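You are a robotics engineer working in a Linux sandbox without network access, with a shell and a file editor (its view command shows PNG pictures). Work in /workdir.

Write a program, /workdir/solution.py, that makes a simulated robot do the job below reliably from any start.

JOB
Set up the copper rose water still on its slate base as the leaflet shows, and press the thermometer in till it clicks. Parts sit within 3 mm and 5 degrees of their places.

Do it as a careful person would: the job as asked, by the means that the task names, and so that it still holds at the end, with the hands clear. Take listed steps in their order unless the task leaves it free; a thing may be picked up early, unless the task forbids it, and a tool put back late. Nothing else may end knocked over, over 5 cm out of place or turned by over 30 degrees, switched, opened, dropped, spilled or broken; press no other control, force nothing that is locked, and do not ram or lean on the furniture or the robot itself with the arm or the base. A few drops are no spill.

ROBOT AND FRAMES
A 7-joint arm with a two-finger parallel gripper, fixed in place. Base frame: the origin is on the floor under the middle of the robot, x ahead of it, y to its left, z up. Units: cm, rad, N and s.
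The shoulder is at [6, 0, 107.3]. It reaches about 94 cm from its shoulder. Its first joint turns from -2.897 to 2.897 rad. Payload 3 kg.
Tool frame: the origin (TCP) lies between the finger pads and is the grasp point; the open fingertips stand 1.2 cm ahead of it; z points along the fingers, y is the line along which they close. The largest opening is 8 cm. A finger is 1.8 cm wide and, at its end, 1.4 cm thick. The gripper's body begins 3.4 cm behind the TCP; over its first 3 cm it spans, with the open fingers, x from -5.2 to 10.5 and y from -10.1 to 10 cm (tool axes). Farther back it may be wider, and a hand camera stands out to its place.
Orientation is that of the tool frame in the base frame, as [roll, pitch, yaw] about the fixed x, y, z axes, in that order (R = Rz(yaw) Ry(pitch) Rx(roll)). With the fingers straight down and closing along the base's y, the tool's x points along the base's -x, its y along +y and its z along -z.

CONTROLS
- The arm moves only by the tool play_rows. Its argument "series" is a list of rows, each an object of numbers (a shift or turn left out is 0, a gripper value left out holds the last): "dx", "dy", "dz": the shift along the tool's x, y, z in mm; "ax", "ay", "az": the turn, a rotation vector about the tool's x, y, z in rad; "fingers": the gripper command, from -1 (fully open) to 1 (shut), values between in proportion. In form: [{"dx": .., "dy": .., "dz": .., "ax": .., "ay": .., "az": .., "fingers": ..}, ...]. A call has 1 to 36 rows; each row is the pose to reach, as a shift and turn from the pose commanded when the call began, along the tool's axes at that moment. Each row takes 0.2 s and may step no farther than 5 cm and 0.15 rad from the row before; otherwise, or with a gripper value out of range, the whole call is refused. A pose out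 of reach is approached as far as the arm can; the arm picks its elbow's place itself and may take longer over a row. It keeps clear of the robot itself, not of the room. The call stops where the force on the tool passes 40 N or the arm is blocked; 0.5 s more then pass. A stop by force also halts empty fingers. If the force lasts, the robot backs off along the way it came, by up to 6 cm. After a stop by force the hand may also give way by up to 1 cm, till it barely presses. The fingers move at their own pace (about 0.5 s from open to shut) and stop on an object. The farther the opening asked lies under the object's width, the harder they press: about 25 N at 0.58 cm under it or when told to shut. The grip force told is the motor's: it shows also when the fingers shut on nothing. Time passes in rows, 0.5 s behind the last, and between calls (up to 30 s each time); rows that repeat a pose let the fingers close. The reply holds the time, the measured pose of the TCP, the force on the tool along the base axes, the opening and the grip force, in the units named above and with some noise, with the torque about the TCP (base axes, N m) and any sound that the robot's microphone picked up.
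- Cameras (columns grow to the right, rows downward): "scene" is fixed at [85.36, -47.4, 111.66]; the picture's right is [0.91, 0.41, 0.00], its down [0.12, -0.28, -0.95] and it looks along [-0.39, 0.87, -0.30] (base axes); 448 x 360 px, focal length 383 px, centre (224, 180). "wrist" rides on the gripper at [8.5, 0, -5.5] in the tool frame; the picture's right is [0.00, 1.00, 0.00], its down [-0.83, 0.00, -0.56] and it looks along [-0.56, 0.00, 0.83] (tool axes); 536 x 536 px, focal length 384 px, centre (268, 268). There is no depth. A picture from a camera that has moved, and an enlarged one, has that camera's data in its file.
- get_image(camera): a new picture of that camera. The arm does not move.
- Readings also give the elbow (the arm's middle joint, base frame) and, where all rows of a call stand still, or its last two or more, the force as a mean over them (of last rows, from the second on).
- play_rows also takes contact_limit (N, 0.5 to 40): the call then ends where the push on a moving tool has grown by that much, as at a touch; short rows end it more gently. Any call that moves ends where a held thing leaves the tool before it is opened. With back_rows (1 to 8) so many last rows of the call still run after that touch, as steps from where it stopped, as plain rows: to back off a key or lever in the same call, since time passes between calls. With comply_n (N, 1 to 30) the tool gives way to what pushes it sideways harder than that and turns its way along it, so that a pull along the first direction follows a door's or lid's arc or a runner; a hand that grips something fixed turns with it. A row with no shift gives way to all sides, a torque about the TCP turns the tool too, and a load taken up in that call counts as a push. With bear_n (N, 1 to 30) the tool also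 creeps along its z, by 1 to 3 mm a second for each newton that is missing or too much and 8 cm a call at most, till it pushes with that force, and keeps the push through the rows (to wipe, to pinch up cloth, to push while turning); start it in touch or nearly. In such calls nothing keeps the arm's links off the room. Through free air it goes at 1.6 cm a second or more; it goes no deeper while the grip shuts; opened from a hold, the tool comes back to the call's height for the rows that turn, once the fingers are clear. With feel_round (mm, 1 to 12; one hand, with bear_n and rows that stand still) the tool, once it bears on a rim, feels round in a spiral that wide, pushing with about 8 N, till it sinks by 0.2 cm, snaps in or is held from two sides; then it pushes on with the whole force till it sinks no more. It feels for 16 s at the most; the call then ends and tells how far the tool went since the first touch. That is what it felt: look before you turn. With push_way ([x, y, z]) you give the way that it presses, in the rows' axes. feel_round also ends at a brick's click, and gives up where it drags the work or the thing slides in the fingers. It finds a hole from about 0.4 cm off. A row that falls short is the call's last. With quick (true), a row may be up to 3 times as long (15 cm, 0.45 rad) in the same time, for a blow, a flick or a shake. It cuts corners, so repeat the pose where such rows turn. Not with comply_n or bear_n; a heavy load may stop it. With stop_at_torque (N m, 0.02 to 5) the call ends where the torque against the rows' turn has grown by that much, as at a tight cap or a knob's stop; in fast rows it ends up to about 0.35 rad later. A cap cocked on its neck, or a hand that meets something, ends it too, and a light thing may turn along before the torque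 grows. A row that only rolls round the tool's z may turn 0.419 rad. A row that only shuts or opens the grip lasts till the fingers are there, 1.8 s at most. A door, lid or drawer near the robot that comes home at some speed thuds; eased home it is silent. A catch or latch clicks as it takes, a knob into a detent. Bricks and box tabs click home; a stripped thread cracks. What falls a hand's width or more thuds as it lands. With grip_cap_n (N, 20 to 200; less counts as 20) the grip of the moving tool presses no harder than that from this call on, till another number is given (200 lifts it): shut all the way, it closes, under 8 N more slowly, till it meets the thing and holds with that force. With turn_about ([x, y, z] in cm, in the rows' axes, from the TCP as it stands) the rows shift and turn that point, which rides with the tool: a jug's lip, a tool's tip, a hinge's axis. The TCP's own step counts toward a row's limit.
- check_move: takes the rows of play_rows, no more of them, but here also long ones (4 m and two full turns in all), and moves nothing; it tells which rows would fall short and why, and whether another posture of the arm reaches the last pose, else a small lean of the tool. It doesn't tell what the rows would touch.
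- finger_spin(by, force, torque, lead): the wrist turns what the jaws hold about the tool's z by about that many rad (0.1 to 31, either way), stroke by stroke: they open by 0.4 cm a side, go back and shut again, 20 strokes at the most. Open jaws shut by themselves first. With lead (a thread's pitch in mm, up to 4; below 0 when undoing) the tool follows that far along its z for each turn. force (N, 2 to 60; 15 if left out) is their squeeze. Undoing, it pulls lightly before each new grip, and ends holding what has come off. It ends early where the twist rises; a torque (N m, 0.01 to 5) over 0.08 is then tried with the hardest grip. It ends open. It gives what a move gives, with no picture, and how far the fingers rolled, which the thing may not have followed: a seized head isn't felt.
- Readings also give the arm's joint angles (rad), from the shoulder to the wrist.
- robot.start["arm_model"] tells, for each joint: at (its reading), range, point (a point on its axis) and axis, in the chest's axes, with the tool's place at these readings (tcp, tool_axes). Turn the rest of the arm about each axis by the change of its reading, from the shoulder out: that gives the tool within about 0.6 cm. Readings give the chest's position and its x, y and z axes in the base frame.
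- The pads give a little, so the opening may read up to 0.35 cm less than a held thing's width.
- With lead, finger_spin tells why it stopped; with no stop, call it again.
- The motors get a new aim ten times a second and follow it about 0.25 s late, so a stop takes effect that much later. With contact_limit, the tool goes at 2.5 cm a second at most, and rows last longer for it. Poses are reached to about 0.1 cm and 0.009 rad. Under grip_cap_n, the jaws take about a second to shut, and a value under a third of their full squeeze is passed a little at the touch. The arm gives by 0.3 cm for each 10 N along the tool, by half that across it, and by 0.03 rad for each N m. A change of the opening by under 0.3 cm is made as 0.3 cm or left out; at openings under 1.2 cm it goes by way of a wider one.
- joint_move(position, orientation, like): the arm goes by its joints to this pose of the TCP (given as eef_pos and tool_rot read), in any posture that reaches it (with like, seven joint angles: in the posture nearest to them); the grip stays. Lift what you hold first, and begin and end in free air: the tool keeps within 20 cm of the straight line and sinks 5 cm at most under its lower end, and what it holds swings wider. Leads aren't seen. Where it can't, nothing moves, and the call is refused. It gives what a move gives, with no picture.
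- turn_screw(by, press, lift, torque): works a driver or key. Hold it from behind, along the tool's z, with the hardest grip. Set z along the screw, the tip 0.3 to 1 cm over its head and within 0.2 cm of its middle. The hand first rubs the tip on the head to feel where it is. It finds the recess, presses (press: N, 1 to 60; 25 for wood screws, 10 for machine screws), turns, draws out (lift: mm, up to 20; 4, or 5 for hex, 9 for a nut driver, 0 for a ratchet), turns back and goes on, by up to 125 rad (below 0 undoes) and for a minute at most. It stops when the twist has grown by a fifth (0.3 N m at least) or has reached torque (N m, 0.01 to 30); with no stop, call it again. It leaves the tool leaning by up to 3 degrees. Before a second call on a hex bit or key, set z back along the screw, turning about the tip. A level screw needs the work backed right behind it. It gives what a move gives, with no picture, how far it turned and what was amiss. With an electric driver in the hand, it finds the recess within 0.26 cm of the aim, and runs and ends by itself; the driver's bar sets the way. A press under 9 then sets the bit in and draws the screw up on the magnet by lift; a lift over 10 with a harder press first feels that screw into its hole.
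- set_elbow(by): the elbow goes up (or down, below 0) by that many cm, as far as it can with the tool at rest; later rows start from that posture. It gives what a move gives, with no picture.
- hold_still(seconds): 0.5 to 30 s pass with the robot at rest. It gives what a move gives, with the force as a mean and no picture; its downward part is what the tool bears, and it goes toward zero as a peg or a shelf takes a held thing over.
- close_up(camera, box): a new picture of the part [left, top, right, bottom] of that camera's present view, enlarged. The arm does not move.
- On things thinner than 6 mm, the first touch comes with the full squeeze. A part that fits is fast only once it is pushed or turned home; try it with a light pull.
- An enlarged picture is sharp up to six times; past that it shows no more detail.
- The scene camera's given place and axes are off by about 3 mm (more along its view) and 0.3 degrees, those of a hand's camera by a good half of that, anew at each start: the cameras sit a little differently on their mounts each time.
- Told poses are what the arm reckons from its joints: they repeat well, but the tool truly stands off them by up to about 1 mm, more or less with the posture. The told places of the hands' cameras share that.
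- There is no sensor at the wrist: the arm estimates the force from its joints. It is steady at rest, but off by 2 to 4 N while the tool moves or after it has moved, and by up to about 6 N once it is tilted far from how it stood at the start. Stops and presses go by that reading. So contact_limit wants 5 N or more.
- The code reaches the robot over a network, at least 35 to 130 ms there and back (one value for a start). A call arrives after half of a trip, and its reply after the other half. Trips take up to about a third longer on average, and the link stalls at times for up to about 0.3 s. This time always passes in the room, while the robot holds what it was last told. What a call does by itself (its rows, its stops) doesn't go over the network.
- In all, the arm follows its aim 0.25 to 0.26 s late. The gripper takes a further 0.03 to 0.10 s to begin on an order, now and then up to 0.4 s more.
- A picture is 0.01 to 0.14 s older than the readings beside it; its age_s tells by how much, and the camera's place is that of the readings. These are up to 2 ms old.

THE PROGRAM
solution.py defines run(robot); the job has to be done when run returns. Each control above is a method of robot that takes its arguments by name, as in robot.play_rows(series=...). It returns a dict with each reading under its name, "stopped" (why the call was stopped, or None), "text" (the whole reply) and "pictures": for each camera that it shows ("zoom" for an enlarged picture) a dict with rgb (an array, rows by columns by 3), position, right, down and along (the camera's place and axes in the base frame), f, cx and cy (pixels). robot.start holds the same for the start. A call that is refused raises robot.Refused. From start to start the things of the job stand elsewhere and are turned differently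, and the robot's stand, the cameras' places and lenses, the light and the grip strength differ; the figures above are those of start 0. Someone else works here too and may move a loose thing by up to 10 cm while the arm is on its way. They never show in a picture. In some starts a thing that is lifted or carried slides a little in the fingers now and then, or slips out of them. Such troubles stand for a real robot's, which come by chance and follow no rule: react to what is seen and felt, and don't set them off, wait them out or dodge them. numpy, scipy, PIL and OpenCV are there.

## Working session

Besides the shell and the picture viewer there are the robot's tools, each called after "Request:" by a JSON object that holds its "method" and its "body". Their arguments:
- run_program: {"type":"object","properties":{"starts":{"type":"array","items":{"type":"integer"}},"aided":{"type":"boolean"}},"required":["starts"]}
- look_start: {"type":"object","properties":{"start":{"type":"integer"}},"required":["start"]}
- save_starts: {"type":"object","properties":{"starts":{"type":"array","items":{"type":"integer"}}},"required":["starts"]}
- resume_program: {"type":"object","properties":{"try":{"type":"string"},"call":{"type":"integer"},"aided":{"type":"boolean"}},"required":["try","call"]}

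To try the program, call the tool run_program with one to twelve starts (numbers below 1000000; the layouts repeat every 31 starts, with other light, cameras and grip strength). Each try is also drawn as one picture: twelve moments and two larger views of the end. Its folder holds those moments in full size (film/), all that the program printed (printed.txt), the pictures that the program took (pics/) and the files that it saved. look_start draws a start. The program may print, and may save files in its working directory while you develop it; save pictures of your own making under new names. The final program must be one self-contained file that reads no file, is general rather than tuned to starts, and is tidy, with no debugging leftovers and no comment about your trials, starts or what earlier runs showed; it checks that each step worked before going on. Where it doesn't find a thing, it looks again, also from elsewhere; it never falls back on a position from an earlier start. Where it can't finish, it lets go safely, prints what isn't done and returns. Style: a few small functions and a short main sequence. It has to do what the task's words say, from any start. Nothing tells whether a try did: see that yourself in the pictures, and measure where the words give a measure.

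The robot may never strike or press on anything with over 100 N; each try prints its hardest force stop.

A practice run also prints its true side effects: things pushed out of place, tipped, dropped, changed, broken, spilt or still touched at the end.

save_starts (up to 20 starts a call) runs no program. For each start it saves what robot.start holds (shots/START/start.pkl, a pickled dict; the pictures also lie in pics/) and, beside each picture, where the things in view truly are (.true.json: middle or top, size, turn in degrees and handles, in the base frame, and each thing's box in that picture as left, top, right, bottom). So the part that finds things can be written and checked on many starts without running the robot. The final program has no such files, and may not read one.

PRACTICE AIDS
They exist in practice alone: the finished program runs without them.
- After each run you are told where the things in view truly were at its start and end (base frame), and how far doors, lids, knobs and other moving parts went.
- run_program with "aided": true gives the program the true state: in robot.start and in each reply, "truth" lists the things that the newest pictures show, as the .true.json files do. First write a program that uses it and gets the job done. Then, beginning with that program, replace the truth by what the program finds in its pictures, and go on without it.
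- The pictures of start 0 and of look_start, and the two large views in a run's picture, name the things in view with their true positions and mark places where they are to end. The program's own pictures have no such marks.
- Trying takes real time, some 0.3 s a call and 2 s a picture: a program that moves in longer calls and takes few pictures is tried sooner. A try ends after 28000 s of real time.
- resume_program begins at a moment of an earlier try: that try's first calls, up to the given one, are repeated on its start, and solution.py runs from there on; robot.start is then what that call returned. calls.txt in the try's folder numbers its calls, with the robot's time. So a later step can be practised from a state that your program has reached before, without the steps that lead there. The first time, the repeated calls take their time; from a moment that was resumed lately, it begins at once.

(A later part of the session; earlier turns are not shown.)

```bash
cd /workdir && cat src/30_arm.py src/40_bench.py src/50_find.py
```

```text
# ---------------------------------------------------------------------------------------- the arm

SHOULDER = np.array([6.0, 0.0, 107.3])
UPPER_ARM, FOREARM, FOREARM_KINK, WRIST_BACK, WRIST_ASIDE = 32.66, 39.28, 0.212, 20.7, 8.8
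CAMERA = pose((8.5, 0, -5.5), (0, -0.5978, 0)) @ pose(turn=(0, 0, np.pi / 2))


def tool_pose(at, heading, tilt=0.0):
    """Fingers down, the camera looking along heading; tilt swings the fingertips that way."""
    return pose(at, (0, 0, heading)) @ pose(turn=(0, np.pi - tilt, 0))


def bearing(point):
    return np.arctan2(point[1] - SHOULDER[1], point[0] - SHOULDER[0])


def polar(tool):
    """The tool's bearing, distance and height, its roll against that bearing, and the turn left over."""
    heading, side = np.arctan2(-tool[0, 1], tool[1, 1]), bearing(tool[:3, 3])
    roll = (heading - side + 2.36) % (2 * np.pi) - 2.36
    rest = turn_of(inv(tool_pose((0, 0, 0), heading)) @ tool)
    return np.r_[side, np.hypot(*(tool[:2, 3] - SHOULDER[:2])), tool[2, 3], roll, rest]


def from_polar(numbers):
    side, distance, height, roll = numbers[:4]
    at = (SHOULDER[0] + distance * np.cos(side), SHOULDER[1] + distance * np.sin(side), height)
    return tool_pose(at, side + roll) @ pose(turn=numbers[4:])


def between(start, end, stride=3.5, turn=0.12):
    """Poses from start to end that swing round the shoulder and roll the way the wrist allows."""
    a, b = polar(start), polar(end)
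    gap = np.abs(b - a)
    length = np.linalg.norm([gap[0] * max(a[1], b[1]), gap[1], gap[2]])
    angle = np.hypot(b[0] + b[3] - a[0] - a[3], np.linalg.norm(gap[4:]))
    count = int(max(length / stride, angle / turn)) + 1
    return [from_polar(a + (b - a) * k / count) for k in range(1, count + 1)]


def arm_balls(tool):
    """Balls (x, y, z, radius) round the wrist and forearm with the elbow up; None if out of reach."""
    ahead = tool[:3, 2]
    flange = tool[:3, 3] - WRIST_BACK * ahead
    last_joint = np.linspace(-3.4, 1.8, 131)[:, None]
    axle = np.cos(last_joint) * tool[:3, 1] + np.sin(last_joint) * tool[:3, 0]
    outward = np.sin(last_joint) * tool[:3, 1] - np.cos(last_joint) * tool[:3, 0]
    wrist = flange - WRIST_ASIDE * outward
    span, line = np.linalg.norm(wrist - SHOULDER, axis=1, keepdims=True), unit(wrist - SHOULDER)
    under = unit(line * line[:, 2:] - UP)
    dip = FOREARM_KINK + np.arccos(np.clip((FOREARM ** 2 + span ** 2 - UPPER_ARM ** 2) / (2 * FOREARM * span), -1, 1))
    forearm = np.cos(dip) * line + np.sin(dip) * under
    skew, twist = np.abs((axle * forearm).sum(1)), (axle * np.cross(line, under)).sum(1)
    k = np.argmin(skew - 0.1 * twist)
    bend = np.arctan2(forearm[k] @ outward[k], forearm[k] @ ahead)
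    if not (22 < span[k] < 71.6 and bend > -0.35 and skew[k] < 0.04 and twist[k] > 0.3):
        return None
    wrist, axle, forearm = wrist[k], axle[k], forearm[k]
    centres = [flange + 7 * ahead, flange, wrist, wrist + 7.5 * axle, wrist - 10 * forearm + 8 * axle,
               wrist - 20 * forearm + 4 * axle, wrist - 29 * forearm]
    return np.c_[centres, [5.5, 5.5, 5.5, 5.5, 4.5, 6, 6.5]]


HAND_BALLS = np.vstack([grid([-1.2, 0, 1.2], np.linspace(-9.2, 9.2, 15), [-4.4], [1.4]),
                        grid([-1.6, 1.6], np.linspace(-9.0, 9.0, 9), [-7, -10, -12], [1.9]),
                        grid([-4.2], [-0.8, 0.8], [-5.2, -7.2], [1.5]),
                        [[9.1, 0, -6.6, 2.5], [6.5, 0, -8, 1.2], [4.5, 0, -9, 1.2]]])
FINGER_BALLS = np.vstack([grid([-0.55, 0, 0.55], [0.35, 1.05], [0.85, 0.3, -0.3], [0.4]),
                          grid([-0.6, 0, 0.6], [1.35], [-1.2], [0.55]),
                          grid([-0.55, 0.55], [1.9], [-2.0, -2.9], [0.8])])


def hand_balls(opening):
    finger = FINGER_BALLS + [0, opening / 2, 0, 0]
    return np.vstack([HAND_BALLS, finger, finger * [1, -1, 1, 1]])


def carried(frame, balls):
    return np.c_[apply(frame, balls[:, :3]), balls[:, 3]]


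class Trouble(Exception):
    """A step did not work out."""


class Hand:
    """The robot's moves and pictures, in terms of poses."""

    def __init__(self, robot):
        self.robot, self.mount = robot, np.eye(4)
        self.held, self.grip = None, None       # the part in the fingers, and how it is held
        self.clicked = set()                    # the parts that were heard to click home
        self.note(robot.start)

    def note(self, reply, sent=None):
        """Takes in the readings. Rows count from the arm's aim, which lies near the pose sent if that was reached."""
        self.tool = self.aim = pose(reply["eef_pos"], Rotation.from_euler("xyz", reply["tool_rot"]).as_rotvec())
        self.opening, self.reply = reply["grip_width"], reply
        if any(sound in reply.get("text", "").partition("heard:")[2] for sound in ("snap", "click")):
            self.clicked.add(self.held)
        if sent is not None and not reply["stopped"] and "out of reach" not in reply["text"]:
            lag = inv(self.tool) @ sent
            if np.abs(lag[:3, 3]).max() < 0.2 and np.abs(turn_of(lag)).max() < 0.02:
                self.aim = self.tool @ pose(0.7 * lag[:3, 3], 0.7 * turn_of(lag))

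    def empty(self):
        return self.opening < 0.08 or "left the tool" in self.reply["text"]

    def follow(self, poses, opening=None, **options):
        """Goes through the poses. Returns whether nothing stopped it."""
        while poses:
            steps = list(takewhile(lambda step: np.linalg.norm(turn_of(step)) < 2.6, inv(self.aim) @ np.array(poses[:36])))
            rows = [dict(zip(("dx", "dy", "dz", "ax", "ay", "az"), map(float, [*(10 * s[:3, 3]), *turn_of(s)]))) for s in steps]
            if opening is not None:
                rows = [dict(row, fingers=float(np.clip(1 - opening / 4, -1, 1))) for row in rows]
            self.note(self.robot.play_rows(series=rows, **options), poses[len(rows) - 1])
            if self.held and self.empty():
                raise Trouble("it slipped out of the fingers")
            if self.reply["stopped"] or "out of reach" in self.reply["text"]:
                return not self.reply["stopped"]
            poses = poses[len(rows):]
        return True

    def go(self, goal, stride=3.5, **options):
        return self.follow(between(self.aim, goal, stride) + [goal], **options)

    def set_jaws(self, opening, **options):
        self.follow([self.aim], opening, **options)

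    def raise_elbow(self):
        """On long ways the elbow sinks to one side, where it might meet things."""
        if abs(self.reply["joint angles"][2]) > 0.4:
            self.note(self.robot.set_elbow(by=30))

    def look(self, around=None):
        """A picture at rest, enlarged to the points around if they are given."""
        if around is None:
            data = self.robot.get_image(camera="wrist")["pictures"]["wrist"]
        else:
            lens = self.robot.start["pictures"]["wrist"]
            local, size = apply(inv(self.tool @ CAMERA), around), lens["rgb"].shape[0]
            pixels = np.clip(lens["f"] * local[:, :2] / np.maximum(local[:, 2:], 1) + size / 2, 0, size)
            width = int(np.clip(np.ptp(pixels, axis=0).max(), size / 3, size))
            corner = np.clip((pixels.min(0) + pixels.max(0) - width) / 2, 0, size - width).astype(int).tolist()
            box = corner + [corner[0] + width, corner[1] + width]
            data = self.robot.close_up(camera="wrist", box=box)["pictures"]["zoom"]
        return Picture(data, self.tool, self.opening, self.mount)


# ---------------------------------------------------------------------------- finding a way round


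class Bench:
    """The poses of the things on the table, and the names of the parts that are in place."""

    def __init__(self):
        self.poses, self.done, self.leaflet_shifted = {}, [], False

    def missing(self):
        return [name for name in KIT if name not in self.poses]

    def loose(self, spot, radius):
        """The parts round spot that are not yet in place, the nearest first."""
        away = {name: np.hypot(*(place[:2, 3] - spot[:2])) for name, place in self.poses.items() if name in KIT and name not in self.done}
        return sorted((name for name in away if away[name] < radius), key=away.get)

    def near(self, frame, but):
        """The (shape, pose) pairs that may hide a thing at frame."""
        return [(SHAPES[name], place) for name, place in self.poses.items()
                if name in SHAPES and name != but and np.hypot(*(place - frame)[:2, 3]) < 14]

    def gauge(self, *but, table=TABLE):
        """A function that tells how far balls are from the table and from the things on it."""
        skins = [apply(place, SKINS[name]) for name, place in self.poses.items() if name not in but]
        tree = cKDTree(np.vstack(skins + [np.zeros((1, 3))]))
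        return lambda balls: np.minimum(tree.query(balls[:, :3], distance_upper_bound=10)[0], balls[:, 2] - table) - balls[:, 3]


def robot_balls(tool, hand):
    """The balls of the arm and of the hand (given in the tool's frame); None if the pose is out of reach."""
    arm = arm_balls(tool)
    return None if arm is None else np.vstack([carried(tool, hand), arm])


def clearance(tool, opening, gaps):
    balls = robot_balls(tool, hand_balls(opening))
    return -np.inf if balls is None else gaps(balls).min()


def within_reach(tool):
    """The pose, drawn in toward the shoulder or out from it as far as the arm needs."""
    far = np.linalg.norm(apply(tool, [0, 0, -WRIST_BACK]) - SHOULDER) > 50
    tries = (from_polar(polar(tool) + np.eye(7)[1] * (-step if far else step)) for step in np.arange(0, 25, 0.5))
    return next((near for near in tries if arm_balls(near) is not None), tool)


def route(start, goal, balls, gaps, margin=2.0):
    """Poses that go up from start, over whatever is in the way, and slowly down to goal."""
    line, heights = [start] + between(start, goal), []
    for tool in line:
        for _ in range(25):
            swept = robot_balls(within_reach(tool), balls)
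            if gaps(carried(tool, balls) if swept is None else swept).min() > margin:
                break
            tool = raised(tool, 1.5)
        heights.append(tool[2, 3])
    heights = maximum_filter1d(heights, 3, mode="nearest")
    heights = np.minimum(np.maximum.accumulate(heights), np.maximum.accumulate(heights[::-1])[::-1])
    corners = [raised(tool, height - tool[2, 3]) for tool, height in zip(line, heights)]
    corners = [start, *(within_reach(tool) for a, b in zip([start] + corners, corners + [goal]) for tool in between(a, b, 4.0, 0.14))]
    return [tool for a, b in zip(corners, corners[1:] + [goal]) for tool in between(a, b, 1.4 if b[2, 3] < a[2, 3] - 1 else 4.2, 0.145)]


def travel(hand, bench, goal, opening=None):
    """Takes the hand, and the part that it holds, to goal."""
    balls = hand_balls(max(hand.opening, opening or 0))
    if hand.held:
        balls = np.vstack([balls, np.insert(apply(hand.grip.part, SKINS[hand.held][::13]), 3, 0.3, 1)])
    for _ in range(3):
        if not hand.follow(route(hand.aim, goal, balls, bench.gauge(hand.held)), opening):
            raise Trouble(f"the arm was stopped on its way: {hand.reply['stopped']}")
        if np.abs(hand.tool - goal).max() < 0.5:
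            return
    raise Trouble("the arm did not get where it was sent")


def viewpoint(bench, target, distance, roll, tilt):
    """A free pose from which the camera looks at target, as nearly with this roll and tilt as the arm allows."""
    gaps = bench.gauge()
    ways = grid(np.arange(0, 25, 4), np.arange(-0.75, 0.65, 0.15), [1, 0.6, 0.3, 0])
    for farther, leaning, share in ways[np.argsort(ways[:, 0] / 4 + np.abs(ways[:, 1] - tilt) - 4 * ways[:, 2])]:
        tool = tool_pose((0, 0, 0), bearing(target) + share * roll, leaning)
        tool[:3, 3] = target - apply(tool @ CAMERA, (distance + farther) * np.array([0, -0.12, 1]))
        if clearance(tool, 8, gaps) > 3:
            return tool
    raise Trouble("there is no place to look from")


def look_at(hand, bench, target, distance=40, roll=0.0, tilt=-0.45):
    travel(hand, bench, viewpoint(bench, target, distance, roll, tilt), opening=8)
    hand.raise_elbow()
    return hand.look()

# --------------------------------------------------------------------------------- finding things

SURE, LIKELY, POSSIBLE, PRESENT = 0.44, 0.33, 0.24, 0.2       # scores of a fit
ENOUGH = {"pipe": 0.2, "wick": 0.3}       # the parts with few clear edges score less
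EASIEST_FIRST = ("pipe", "ring", "boiler", "lid", "helmet", "pot", "column", "tripod", "bottle", "funnel", "coil",
                 "burner", "basket", "sieve", "thermometer", "wick")


def tiles(centre, radius):
    """Points 10 cm apart that cover the table's top up to radius from centre."""
    line = np.arange(-np.ceil(radius / 10 - 0.5), radius / 10 + 0.5) * 10
    return grid(centre[0] + line, centre[1] + line, [TABLE])


def play(name, frame, shift):
    """The six nudges that are open to a part that rests at frame."""
    if lean_of(frame) > 0.3:
        return np.array([shift, shift, shift, 0.2 * shift, 0.2 * shift, 0.2 * shift * (name in TURNS)])
    return np.array([shift, shift, 0.05, 0.015, 0.015, 0.15 * shift * (name in TURNS)])


def find_slate(hand, bench):
    """Looks round for the slate, then from four sides at it, which also calibrates the camera."""
    start = bearing(hand.tool[:3, 3])
    for side in start + np.array([0, 0.7, -0.7, 1.3, -1.3, 0.35, -0.35, 1.0, -1.0]):
        spot = apply(pose(SHOULDER * [1, 1, 0], (0, 0, np.clip(side, -2.2, 2.2))), (56, 0, TABLE))
        frames = [pose((x, y, SLATE_TOP)) for x, y, _ in tiles(spot, 25)]
        rings, score = search([look_at(hand, bench, spot, 44)], [lathe(body.profile) for body in SLATE[:2]], frames, level(5))
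        if score > 0.5:
            turns = [rings @ pose(turn=(0, 0, angle)) @ pose((TOWER, 0, 0)) for angle in np.arange(0, 2 * np.pi, 0.02)]
            slate, score = search([look_at(hand, bench, rings[:3, 3], 42)], SLATE[2:], turns, level(0.2))
            if score > 0.4:
                break
    else:
        raise Trouble("the slate is nowhere to be seen")
    bench.poses["slate"] = pose((*slate[:2, 3], SLATE_TOP), (0, 0, yaw_of(slate)))
    bench.poses["leaflet"] = bench.poses["slate"] @ pose((0, 12, -1.8))
    pictures = [look_at(hand, bench, slate[:3, 3], 33, roll, 0) for roll in (-1.5, 3.1, 1.5, 0)]
    bench.poses["slate"], hand.mount = calibrate(pictures, SLATE, bench.poses["slate"])


def free_room(bench, but):
    """A function that tells how far points are, seen from above, from the table's edge and the known things."""
    taken = cKDTree(np.vstack([apply(place, SKINS[name][::3])[:, :2] for name, place in bench.poses.items() if name != but]))

    def room(points, most=1.0):
        x, y, _ = apply(inv(bench.poses["slate"]), points).T
        return np.min([65 - np.abs(x), y + 25.5, 38 - y, taken.query(points[:, :2], distance_upper_bound=most)[0].clip(0, most)], 0)
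    return room


def find_upright(pictures, bench, name):
    """The best fit of a part that stands on the table or waits in its holder."""
    shape, slate, room, found = SHAPES[name], bench.poses["slate"], free_room(bench, name), []
    frames = [pose(spot) for spot in tiles(slate[:3, 3], 65)]
    if name == "tripod":
        ring, score = search(pictures, shape[:1], frames, level(5), room=room)
        found.append(search(pictures, shape, [ring @ pose(turn=(0, 0, a)) for a in np.arange(0, 2.1, 0.07) if score], level(0.4)))
    elif name != "pipe":
        found.append(search(pictures, shape, frames, level(5), room=room))
    if name in HOLDERS:
        found.append(search(pictures, shape, [slate @ pose(HOLDERS[name])], level(0.3)))
    return best_of(found)


def find_tumbled(pictures, bench, name, spot):
    """The best fit of a part near spot: standing or lying there, or else leaning on something."""
    shape, others = SHAPES[name], bench.near(pose(spot), name)
    step = 0.45 / np.linalg.norm(SKINS[name] - middle_of(shape), axis=1).max()

    def best(tilts, rises):
        frames = []
        for tilt in tilts:
            count = 2 * np.pi / step * (1 if name in TURNS else abs(np.sin(tilt[1])))
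            frames += turned(resting(name, pose(turn=tilt), spot), int(count) + 1, spot)
        frame, score = search(pictures, shape, frames, level(3, rises), [.3, .3, .3, .1, .1, .1 * (name in TURNS)], None, others, 2)
        if score > PRESENT / 2:
            frame, score = best_of([(frame, score), fit(pictures, shape, frame, play(name, frame, 0.4), others)])
            score *= min(2.5 * share_shown(pictures, shape, frame, others), 1)
        return frame, score - 0.04 * np.any(tilts) - 0.04 * any(rises)

    found = best_of(best([tilt], [0]) for tilt in rests(name))
    if found[1] < LIKELY and bench.gauge(name, table=-np.inf)(np.r_[spot, 0][None])[0] < 5:
        tilts = rests(name) if name in TURNS else grid([0], np.arange(0, np.pi, step), [0])
        found = best_of([found, best(tilts, np.arange(0, 3.1, 0.6))])
    return found


def strays(pictures, bench):
    """Spots on the table where the pictures show sharp detail that is no known thing: the plainest first."""
    slate, xs, ys = bench.poses["slate"], np.arange(-63.5, 63.5, 0.25), np.arange(-23.3, 42, 0.25)
    spots, sums = apply(slate, grid(xs, ys, [TABLE - SLATE_TOP])), np.zeros((len(ys), len(xs), 2))
    known = np.vstack([apply(place, SKINS[name]) for name, place in bench.poses.items()])
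    known = known[np.any(np.abs(apply(inv(slate), known) + UP) > [13.8, 6.1, 1.05], 1)]       # all but the slate's top
    for picture in pictures:
        free = picture.clear_of(known, 1.7 * picture.focal / (picture.camera[2, 3] - TABLE))
        smooth = cv2.GaussianBlur(picture.rgb, (0, 0), 1.5)
        sharp = np.linalg.norm(picture.rgb - smooth, axis=2) > 2.1 + 0.017 * smooth.mean(2)
        seen = (in_view(picture, spots) & in_view(picture, spots + 2 * UP)).reshape(len(ys), -1, 1)
        sums += seen * sample(np.dstack([sharp * free, free]), picture.pixels(spots).reshape(len(ys), -1, 2))
    sharp, free = cv2.GaussianBlur(sums, (0, 0), 5).reshape(-1, 2).T
    merit, found = sharp / (free + 0.5), []
    while len(found) < 4 and merit.max() > 0.08:
        found.append(spots[merit.argmax()])
        merit[np.linalg.norm(spots - found[-1], axis=1) < 4] = 0
    return found


def close_looks(hand, bench, spot):
    """Pictures of a spot from three sides, without the edges of the things that are known."""
    pictures = [look_at(hand, bench, spot + 2 * UP, 28, *view) for view in ((-1.1, 0), (0.1, -0.45), (1.3, 0))]
    for picture in pictures:
        for shape, frame in bench.near(pose(spot), None) + [(SLATE, bench.poses["slate"])]:
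            picture.forget(apply(frame, outline(picture, shape, frame, bench.near(frame, None))[0]))
    return pictures


def hunt(hand, bench, names, spots):
    """Looks closely at one spot after the other, until these parts are found."""
    fits = []
    for spot in spots:
        if wanted := [name for name in names if name not in bench.poses]:
            pictures = close_looks(hand, bench, spot)
            name, frame, score = max(((name, *find_tumbled(pictures, bench, name, spot)) for name in wanted), key=lambda found: found[2])
            fits.append((name, frame, score))
            if score > SURE:
                bench.poses[name] = frame
    for name, frame, score in sorted(fits, key=lambda found: -found[2]):
        if score > POSSIBLE:
            bench.poses.setdefault(name, frame)


def find_leaflet(pictures, bench, guess):
    turns = [guess @ pose(turn=(0, 0, angle)) for angle in np.arange(-0.4, 0.41, 0.025)]
    bench.poses["leaflet"], _ = search(pictures, LEAFLET, turns, level(14))


def survey(hand, bench):
    """Looks over the whole table for the leaflet and for every part whose place is not known."""
    slate = bench.poses["slate"]
    for xs, ys, distance in (((-39, -13, 13, 39), (-14, 12), 40), ((-46, -23, 0, 23, 46), (-18, 1, 20), 33)):
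        if bench.missing():
            spots = [(x, y, 0) for k, y in enumerate(ys) for x in xs[::(-1) ** k]]
            pictures = [look_at(hand, bench, spot, distance) for spot in apply(slate, spots)]
            find_leaflet(pictures, bench, slate @ pose((0, 24, -1.8)))
            for needed in (SURE, LIKELY):
                for name in sorted(bench.missing(), key=EASIEST_FIRST.index):
                    frame, score = find_upright(pictures, bench, name)
                    if score > min(needed, ENOUGH.get(name, 1)):
                        bench.poses[name] = frame
            hunt(hand, bench, bench.missing(), strays(pictures, bench))


def find_again(hand, bench, name):
    """Looks for a part round about where it was last, in its holder, on its seat, and then over the whole table."""
    if name in bench.poses:
        last = apply(bench.poses.pop(name), middle_of(SHAPES[name]))
        below = np.r_[last[:2], TABLE]
        spots = [below, *strays([look_at(hand, bench, below, 38, roll) for roll in (-0.7, 0.7)], bench)]
        if name in HOLDERS:
            spots.append(apply(bench.poses["slate"], HOLDERS[name]))
        if KIT[name].on in ("slate", *bench.done):
            spots.append(seat_of(bench, name)[:3, 3])
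        hunt(hand, bench, [name], sorted(spots, key=lambda spot: np.linalg.norm(spot - last)))
    if name not in bench.poses:
        survey(hand, bench)
    if name not in bench.poses:
        raise Trouble("it is nowhere to be seen")


def gone(picture, bench, name):
    """Whether the picture shows a part's place without the part."""
    shape, frame = SHAPES[name], bench.poses[name]
    others = bench.near(frame, name)
    return share_shown([picture], shape, frame, others) > 0.7 and refine([picture], shape, frame, play(name, frame, 0.2), others)[1] < PRESENT


def look_over(hand, bench, name):
    """Makes sure that a part and the loose parts round it are where they are thought to be."""
    if name not in bench.poses:
        find_again(hand, bench, name)
    spot = apply(bench.poses[name], middle_of(SHAPES[name]))
    picture = look_at(hand, bench, spot, 34)
    for other in [other for other in bench.loose(spot, 22) if gone(picture, bench, other)]:
        find_again(hand, bench, other)


def review(hand, bench):
    """Takes the uppermost parts of the still off the list of those done, if they have been knocked away."""
    for left in (True, False):
        for name in [name for name in reversed(bench.done) if (name in LEFT) == left]:
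            if not gone(look_at(hand, bench, apply(bench.poses[name], middle_of(SHAPES[name])), 30), bench, name):
                break
            bench.done.remove(name)
```

```bash
cd /workdir && cat src/20_vision.py; cat dev/p3.py; cat dev/res.py; cat dev/x2.py
```

```text
# ----------------------------------------------------------------------------------------- seeing


class Picture:
    """A picture of the hand camera, with the tool's pose and opening at that moment."""

    def __init__(self, data, tool, opening, mount):
        self.told = np.eye(4)
        self.told[:3] = np.column_stack([data[k] for k in ("right", "down", "along", "position")])
        self.camera = self.told @ mount
        self.tool, self.opening = tool, opening
        self.focal, self.centre = data["f"], np.array([data["cx"], data["cy"]]) - 0.5
        self.rgb = cv2.GaussianBlur(np.float32(data["rgb"]), (0, 0), 0.8)
        self.maps = {}

    def pixels(self, points):
        local = (points - self.camera[:3, 3]) @ self.camera[:3, :3]
        return self.centre + self.focal * local[..., :2] / np.maximum(local[..., 2:], 1.0)

    def covers(self, pixels, border=4):
        return np.all((pixels > border) & (pixels < np.array(self.rgb.shape[1::-1]) - border), -1)

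    def scale(self, point):
        """Pixels per cm at this point."""
        return self.focal / max((point - self.camera[:3, 3]) @ self.camera[:3, 2], 1.0)

    def edges(self, blur=0):
        """Per pixel, the edge's doubled direction as a vector, of length near 1 on a clear edge."""
        if not self.maps:
            gx, gy = (cv2.Sobel(self.rgb, -1, *d, scale=1 / 8) for d in ((1, 0), (0, 1)))
            xx, yy, xy = (gx * gx).sum(2), (gy * gy).sum(2), (gx * gy).sum(2)
            floor = (0.6 + 0.012 * self.rgb.mean(2)) ** 2 + 0.4 * cv2.GaussianBlur(xx + yy, (0, 0), 2.5)
            self.maps[0] = np.dstack([xx - yy, 2 * xy]) / (xx + yy + floor)[..., None]
        if blur not in self.maps:
            self.maps[blur] = cv2.GaussianBlur(self.maps[0], (0, 0), blur)
        return self.maps[blur]

    def forget(self, points):
        """Takes the edges at these points out of the picture."""
        self.maps = {0: self.edges() * self.clear_of(points, 5)[..., None]}

    def clear_of(self, points, width):
        """A mask of the pixels outside squares of this width round the points."""
        clear, pixels = np.ones(self.rgb.shape[:2], np.float32), self.pixels(points)
        clear[tuple(np.int32(pixels[self.covers(pixels, 1)] + 0.5).T[::-1])] = 0
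        return cv2.erode(clear, np.ones((int(width) | 1,) * 2))


def sample(image, pixels):
    return cv2.remap(image, np.float32(pixels), None, cv2.INTER_LINEAR)


def lathe_edges(body, eye):
    """Points, tangents and outward normals of a lathe's creases and silhouette, as seen from eye."""
    eye = apply(inv(body.frame), eye)
    r, z = body.profile.T
    slope = unit(np.diff(body.profile, axis=0))
    nr, nz = slope[:, 1], -slope[:, 0]
    away, towards = np.hypot(*eye[:2]) + 1e-9, np.arctan2(eye[1], eye[0])
    lead = nz * (eye[2] - z[:-1]) - nr * r[:-1]
    rows = []
    for k in np.flatnonzero((r > 0) & (body.drawn == "all")):
        angle = np.linspace(0, 2 * np.pi, int(16 + 10 * r[k]), endpoint=False) + k
        before, after = max(k - 1, 0), min(k, len(slope) - 1)
        if before != after and slope[before] @ slope[after] > 0.79:
            facing = [nr[j] * away * np.cos(angle - towards) + lead[j] > 0 for j in (before, after)]
            angle = angle[facing[0] != facing[1]]
        normal = unit(np.array([nr[before] + nr[after], nz[before] + nz[after]]))
        rows += [(a, r[k], z[k], 0, 1, 0, *normal) for a in angle]
    for k in np.flatnonzero(np.abs(lead) < np.abs(nr) * away):
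        spread = np.arccos(-lead[k] / (nr[k] * away))
        count = int(np.hypot(r[k + 1] - r[k], z[k + 1] - z[k]) / 0.3)
        for share in (np.arange(count) + 0.5) / max(count, 1):
            place = body.profile[k] + share * (body.profile[k + 1] - body.profile[k])
            rows += [(towards + s * spread, *place, slope[k, 0], 0, slope[k, 1], nr[k], nz[k]) for s in (-1, 1)]
    angle, r, z, out, around, up, nr, nz = np.reshape(rows, (-1, 8)).T
    c, s = np.cos(angle), np.sin(angle)
    turn = body.frame[:3, :3].T
    return (apply(body.frame, np.c_[r * c, r * s, z]), np.c_[out * c - around * s, out * s + around * c, up] @ turn,
            np.c_[nr * c, nr * s, nz] @ turn)


def behind_lathe(body, points, eye):
    """Which of the points this lathe hides from eye."""
    points, eye = apply(inv(body.frame), points), apply(inv(body.frame), eye)
    ray = eye - points
    rise = np.where(np.abs(ray[:, 2:]) < 1e-4, 1e-4, ray[:, 2:])
    (r, z), (dr, dz) = body.profile[:-1].T, np.diff(body.profile, axis=0).T
    first, more = (z - points[:, 2:]) / rise, dz / rise
    x, y = points[:, :1] + first * ray[:, :1], points[:, 1:2] + first * ray[:, 1:2]
    dx, dy = more * ray[:, :1], more * ray[:, 1:2]
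    a, b, c = dx * dx + dy * dy - dr * dr + 1e-12, x * dx + y * dy - r * dr, x * x + y * y - r * r
    square = b * b - a * c
    share = (np.multiply.outer([-1, 1], np.sqrt(np.abs(square))) - b) / a
    way = first + share * more
    return ((square > 0) & (share >= 0) & (share <= 1) & (way > 0) & (way < 1)).any((0, 2))


FINGER_BOXES = np.array([[[-1.0, 0.0, -0.7], [1.0, 1.5, 1.3]], [[-1.1, 0.7, -1.5], [1.1, 2.1, -0.5]],
                         [[-1.2, 1.1, -3.5], [1.2, 2.8, -1.3]]])


def behind_fingers(picture, points):
    """Which of the points (base frame) the fingers hide."""
    points, eye = apply(inv(picture.tool), points), apply(inv(picture.tool), picture.camera[:3, 3])
    hidden = np.zeros(len(points), bool)
    for side in ([1, 1, 1], [1, -1, 1]):
        for box in (FINGER_BOXES + [0, picture.opening / 2 - 0.05, 0]) * side:
            way = (box[:, None] - points) / (eye - points + 1e-9)
            hidden |= np.maximum(way.min(0).max(1), 0) < way.max(0).min(1)
    return hidden


def in_view(picture, points):
    return picture.covers(picture.pixels(points)) & ~behind_fingers(picture, points)


def outline(picture, shape, frame, others=(), cropped=True):
    """The edge points (own frame) of a shape at this pose that the picture shows, and their normals there.

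    others are (shape, pose) pairs that may stand in the way.
    """
    eye = apply(inv(frame), picture.camera[:3, 3])
    points, tangents, normals = map(np.vstack, zip(*[lathe_edges(b, eye) for b in shape if b.drawn]))
    lifted = apply(frame, points + 0.03 * normals)
    shown = in_view(picture, lifted) | (not cropped)
    for bodies, place in ((shape, frame), *others):
        local, eye = apply(inv(place), lifted), apply(inv(place), picture.camera[:3, 3])
        for body in bodies:
            shown[shown] = ~behind_lathe(body, local[shown], eye)
    points, tangents = points[shown], tangents[shown]
    along = unit(picture.pixels(apply(frame, points + 0.01 * tangents)) - picture.pixels(apply(frame, points)))
    return points, along[:, ::-1] * [1, -1]


def share_shown(pictures, shape, frame, others):
    return np.mean([len(outline(picture, shape, frame, others)[0]) / len(outline(picture, shape, frame, cropped=False)[0])
                    for picture in pictures])


def agreement(picture, frame, points, normals, steps, blur=0):
    """For each nudge of the pose and each point of the outline, how well it lies on an edge (-1 to 1)."""
    if not len(points):
        return np.zeros((len(steps), 0))
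    turned = points @ Rotation.from_rotvec(steps[:, 3:]).as_matrix().transpose(0, 2, 1) if steps[:, 3:].any() else points
    found = sample(picture.edges(blur), picture.pixels(apply(frame, turned + steps[:, None, :3])))
    nx, ny = normals.T
    return found[..., 0] * np.float32(nx * nx - ny * ny) + found[..., 1] * np.float32(2 * nx * ny)


def misfit(picture, frame, points, normals, reach):
    """For each outline point: the way to the nearest edge (px), its weight, and its change per cm of shift."""
    places = apply(frame, points)
    pixels = picture.pixels(places)
    offsets = np.arange(-2 * reach - 2, 2 * reach + 2.1) / 2
    strip = sample(picture.rgb, pixels[:, None] + offsets[:, None] * normals[:, None])
    strength = np.linalg.norm(strip[:, 2:] - strip[:, :-2], axis=2)
    left, middle, right = strength[:, :-2], strength[:, 1:-1], strength[:, 2:]
    merit = ((middle > left) & (middle >= right)) * np.sqrt(middle) * np.exp(-(offsets[2:-2] / reach) ** 2)
    best = np.arange(len(points)), merit.argmax(1)
    left, middle, right = left[best], middle[best], right[best]
    way = offsets[2:-2][best[1]] + 0.25 * (left - right) / np.minimum(left + right - 2 * middle, -1e-6)
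    floor = 1.2 + 0.02 * strip.mean((1, 2))
    weight = (merit[best] > 0) * middle ** 4 / (middle ** 4 + floor ** 4)
    change = np.stack([((picture.pixels(places + 0.01 * e) - pixels) * normals).sum(1) / 0.01 for e in np.eye(3)], 1)
    return np.clip(way, -reach, reach), weight / (1 + (3 * way / reach) ** 2), change


def leverage(frame, places, change):
    """The change of each misfit with a nudge of frame that carries these places (base frame) along."""
    return np.c_[change @ frame[:3, :3], np.cross(places - frame[:3, 3], change) @ frame[:3, :3]]


def score_of(pictures, outlines, frame):
    """How well the outlines lie on edges. A match that holds in one direction only, as along a straight edge, counts little."""
    rows = [(agreement(picture, frame, points, normals, np.zeros((1, 6)))[0], normals @ picture.camera[:3, :2].T)
            for picture, (points, normals) in zip(pictures, outlines)]
    matches, ways = map(np.concatenate, zip(*rows))
    mean = matches.sum() / max(len(matches), 30)
    weakest = eigh((ways.T * matches) @ ways + 3 * mean * np.eye(3), ways.T @ ways + 3 * np.eye(3))[0][0]
    return min(mean, 2 * weakest)


def refine(pictures, shape, frame, spread, others=()):
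    """The pose that fits best near frame, and its score. spread is the play of each of the six nudges."""
    total = np.zeros(6)
    for reach in (4, 3, 2, 2):
        normal, pull = np.eye(6), -total
        outlines = [outline(picture, shape, frame, others) for picture in pictures]
        for picture, (points, normals) in zip(pictures, outlines):
            if len(points):
                way, weight, change = misfit(picture, frame, points, normals, reach)
                rows = leverage(frame, apply(frame, points), change) * spread
                normal, pull = normal + 0.3 * (rows.T * weight) @ rows, pull + 0.3 * (rows.T * weight) @ way
        step = np.linalg.solve(normal, pull)
        frame, total = nudged(frame, step * spread), total + step
    return frame, score_of(pictures, outlines, frame)


def fit(pictures, shape, frame, spread, others=(), starts=3):
    """Searches within +-spread (six nudges) of frame. Returns the best pose and its score."""
    spread, random = np.array(spread, float), np.random.default_rng(0)
    outlines = [outline(picture, shape, frame, others) for picture in pictures]
    outlines = [(p[::len(p) // 200 + 1], n[::len(p) // 200 + 1]) for p, n in outlines]
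    scale = max(picture.scale(frame[:3, 3]) for picture in pictures)
    size = max(np.linalg.norm(apply(b.frame, np.insert(b.profile, 1, 0, 1)), axis=1).max() for b in shape)
    pixels = scale * np.array([1, 1, 1, size, size, size])
    steps, width = random.uniform(-1, 1, (3000, 6)) * spread, spread
    for _ in range(4):
        cell = np.prod(np.maximum(2 * width * pixels / 3, 1)) / 3000
        grain = 3 * max(cell, 1) ** (1 / max(np.sum(width * pixels > 1.5), 1))
        blur = 0 if grain < 3.5 else int(grain / 2 + 0.5)
        scores = sum(agreement(picture, frame, p, n, steps, blur).sum(1) for picture, (p, n) in zip(pictures, outlines))
        leaders = []
        while len(leaders) < (starts if blur == 0 else 12) and scores.max() > -np.inf:
            leaders.append(steps[scores.argmax()])
            scores[np.abs((steps - leaders[-1]) * pixels).max(1) < grain] = -np.inf
        if blur == 0:
            break
        width = np.minimum(spread, 1.2 * grain / pixels)
        steps = np.clip(np.repeat(leaders, 400, 0) + random.uniform(-1, 1, (400 * len(leaders), 6)) * width, -spread, spread)
    return best_of(refine(pictures, shape, nudged(frame, step), spread, others) for step in leaders[:starts])


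def search(pictures, shape, frames, shifts, spread=(.3, .3, .03, .01, .01, .05), room=None, others=(), blur=1.3):
    """The best fit (pose, score) of a shape among these shifts of any of the frames.

    room tells for points how far they are from where the shape's middle can't be.
    """
    middle, peaks = middle_of(shape), []
    for frame in frames:
        kept = shifts[room(apply(frame, middle) + shifts) > 0.8] if room else shifts
        steps, total, count = np.c_[kept @ frame[:3, :3], 0 * kept], np.zeros(len(kept)), np.zeros(len(kept))
        for picture in pictures:
            seen = in_view(picture, apply(frame, middle) + kept)
            if seen.any():
                points, normals = outline(picture, shape, frame, cropped=False)
                chosen = np.random.default_rng(0).permutation(len(points))[:70]
                total[seen] += agreement(picture, frame, points[chosen], normals[chosen], steps[seen], blur).mean(1)
                count += seen
        if count.any():
            merit = total / (count + 0.5)
            peaks.append((merit.max(), nudged(frame, steps[merit.argmax()])))
    peaks = sorted(peaks, key=lambda peak: -peak[0])[:8 + len(peaks) // 100]
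    return best_of(refine(pictures, shape, frame, np.array(spread), others) for _, frame in peaks)


def level(reach, rises=(0,)):
    """Shifts to search: sideways by up to reach, at each of the rises."""
    return grid(*[np.linspace(-reach, reach, int(reach / 0.18) + 2)] * 2, rises)


def best_of(results):
    return max(results, key=lambda result: result[1], default=(None, 0))


def calibrate(pictures, shape, frame):
    """Pictures of one upright shape from several sides tell its pose and how the camera sits on its mount."""
    spread, normal, pull = np.array([1, 1, .02, 0, 0, .05, .2, .2, .2, .004, .004, .004]), np.eye(12), np.zeros(12)
    for picture in pictures:
        seen, _ = fit([picture], shape, frame, [.7, .7, .5, .005, .005, .015], starts=6)
        points, normals = outline(picture, shape, seen)
        way, weight, change = misfit(picture, seen, points, normals, 2)
        places = apply(frame, points)
        way += ((picture.pixels(apply(seen, points)) - picture.pixels(places)) * normals).sum(1)
        rows = np.c_[leverage(frame, places, change), -leverage(picture.camera, places, change)] * spread
        normal, pull = normal + 0.1 * (rows.T * weight) @ rows, pull + 0.1 * (rows.T * weight) @ way
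    step = np.linalg.solve(normal, pull) * spread
    return nudged(frame, step[:6]), nudged(np.eye(4), step[6:])

"""planner on logged hard cases"""
exec(open('/workdir/dev/load.py').read())
import sys
def cases():
    for d in sorted(glob.glob('runs/022*')):
        for name, poses in pickle.load(open(d + '/drops.pkl', 'rb')):
            if lean_of(poses[name]) > 0.1: yield d[5:], name, poses
    for d, name in (('021_start26', 'tripod'), ('021_start25', 'basket'), ('021_start2', 'bottle'), ('021_start7', 'bottle'), ('021_start6', 'pot'), ('021_start10', 'wick')):
        L = pickle.load(open('runs/%s/log.pkl' % d, 'rb'))
        e = [e for e in L if 'done' in e and list(KIT).index(name) == len(e['done']) and (name == 'basket' or lean_of(e['poses'][name]) > 0.1)][0]
        yield d, name, e['poses']
def set_aside(hand, b, name, grip, seats):
    c, seat = best_seat(name, seats, grip, b.gauge(name)); out.append('%s->%.0f(h%.1f t%.0f c%.0f)' % (name, np.degrees(lean_of(seat)), grip.hold.height, 180 - np.degrees(lean_of(grip.part)), c + awkwardness(name, b.poses[name], grip, b.gauge(name))))
    if lean_of(seat) < 1.5: seat = resting(name, tipped(seat, 0), np.r_[seat[:2, 3], TABLE])
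    b.poses[name] = seat
def shift_leaflet(hand, b, name):
    out.append('leaflet'); b.leaflet_shifted = True; L = b.poses['leaflet']; side = np.sign(apply(inv(L), b.poses[name][:3, 3])[0])
    b.poses['leaflet'] = L @ pose((-side * 15, 0, 0), (0, 0, side * 0.11)) @ pose((side * 15, 0, 0))
def solve(b, name):
    global out; out = []
    for _ in range(5):
        if g := choose_grip(b, name, seats_of(b, name), KIT[name].holds[:1]): return out + ['direct t%.0f' % (180 - np.degrees(lean_of(g.part)))]
        try: make_way(None, b, name)
        except Trouble: break
    return out + ['FAIL']
if __name__ == '__main__':
  for i, (d, name, poses) in enumerate(cases()):
    if i % 2 != int(sys.argv[1]): continue
    b = Bench(); b.poses = {k: v for k, v in poses.items() if v[2, 3] > 1}; t = time.time()
    for n in KIT:
        if n == name: break
        b.poses[n] = seat_of(b, n); b.done.append(n)
    print(d, name, 'lean %.0f' % np.degrees(lean_of(b.poses[name])), apply(inv(b.poses['slate']), b.poses[name][:3, 3]).round(1), solve(b, name), '%.0fs' % (time.time() - t), flush=True)
"""res.py run call -> dev/_state.py with restore(robot) (empty hand)"""
exec(open('/workdir/dev/load.py').read())
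import sys
L = pickle.load(open('runs/%s/log.pkl' % sys.argv[1], 'rb')); n = int(sys.argv[2])
S = [e for e in L if 'poses' in e and e['n'] <= n][-1]; print('state of call', S['n'], 'done', S['done'])
open('dev/_state.py', 'w').write('''def restore(robot):
    robot.start.setdefault("pictures", {})
    if "wrist" not in robot.start["pictures"]: robot.start["pictures"]["wrist"] = robot.get_image(camera="wrist")["pictures"]["wrist"]
    hand, bench = Hand(robot), Bench()
    bench.poses = {k: np.array(v) for k, v in %r.items()}
    bench.done, hand.mount = %r, np.array(%r)
    HAND[:] = [hand]
    return hand, bench
''' % ({k: v.tolist() for k, v in S['poses'].items()}, S['done'], S['mount'].tolist()))
def body(robot):
    hand, bench = restore(robot)
    leaflet = bench.poses.pop('leaflet'); name = 'basket'
    grip = choose_grip(bench, name, seats_of(bench, name), KIT[name].holds[:1])
    bench.poses['leaflet'] = leaflet
    frame = bench.poses[name]; tool = backed(frame, grip, 0); print(polar(tool))
    start = raised(tool, 2) @ pose((0, 0, -12))
    travel(hand, bench, start, 2.5); robot.get_image(camera='scene')
    for d in range(11, -1, -1):
        ok = hand.go(raised(tool, 2) @ pose((0, 0, -d)), 0.3, contact_limit=6)
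        balls = carried(hand.tool, hand_balls(2.5))
        print(d, ok, hand.reply['ft_force'], 'gap %.1f' % bench.gauge(name)(balls).min(), hand.reply['stopped'])
        if not ok: break
    robot.get_image(camera='scene'); robot.close_up(camera='scene', box=[20, 40, 240, 260]); hand.look()
    hand.go(start)
def run(robot): traced(robot, body)
```

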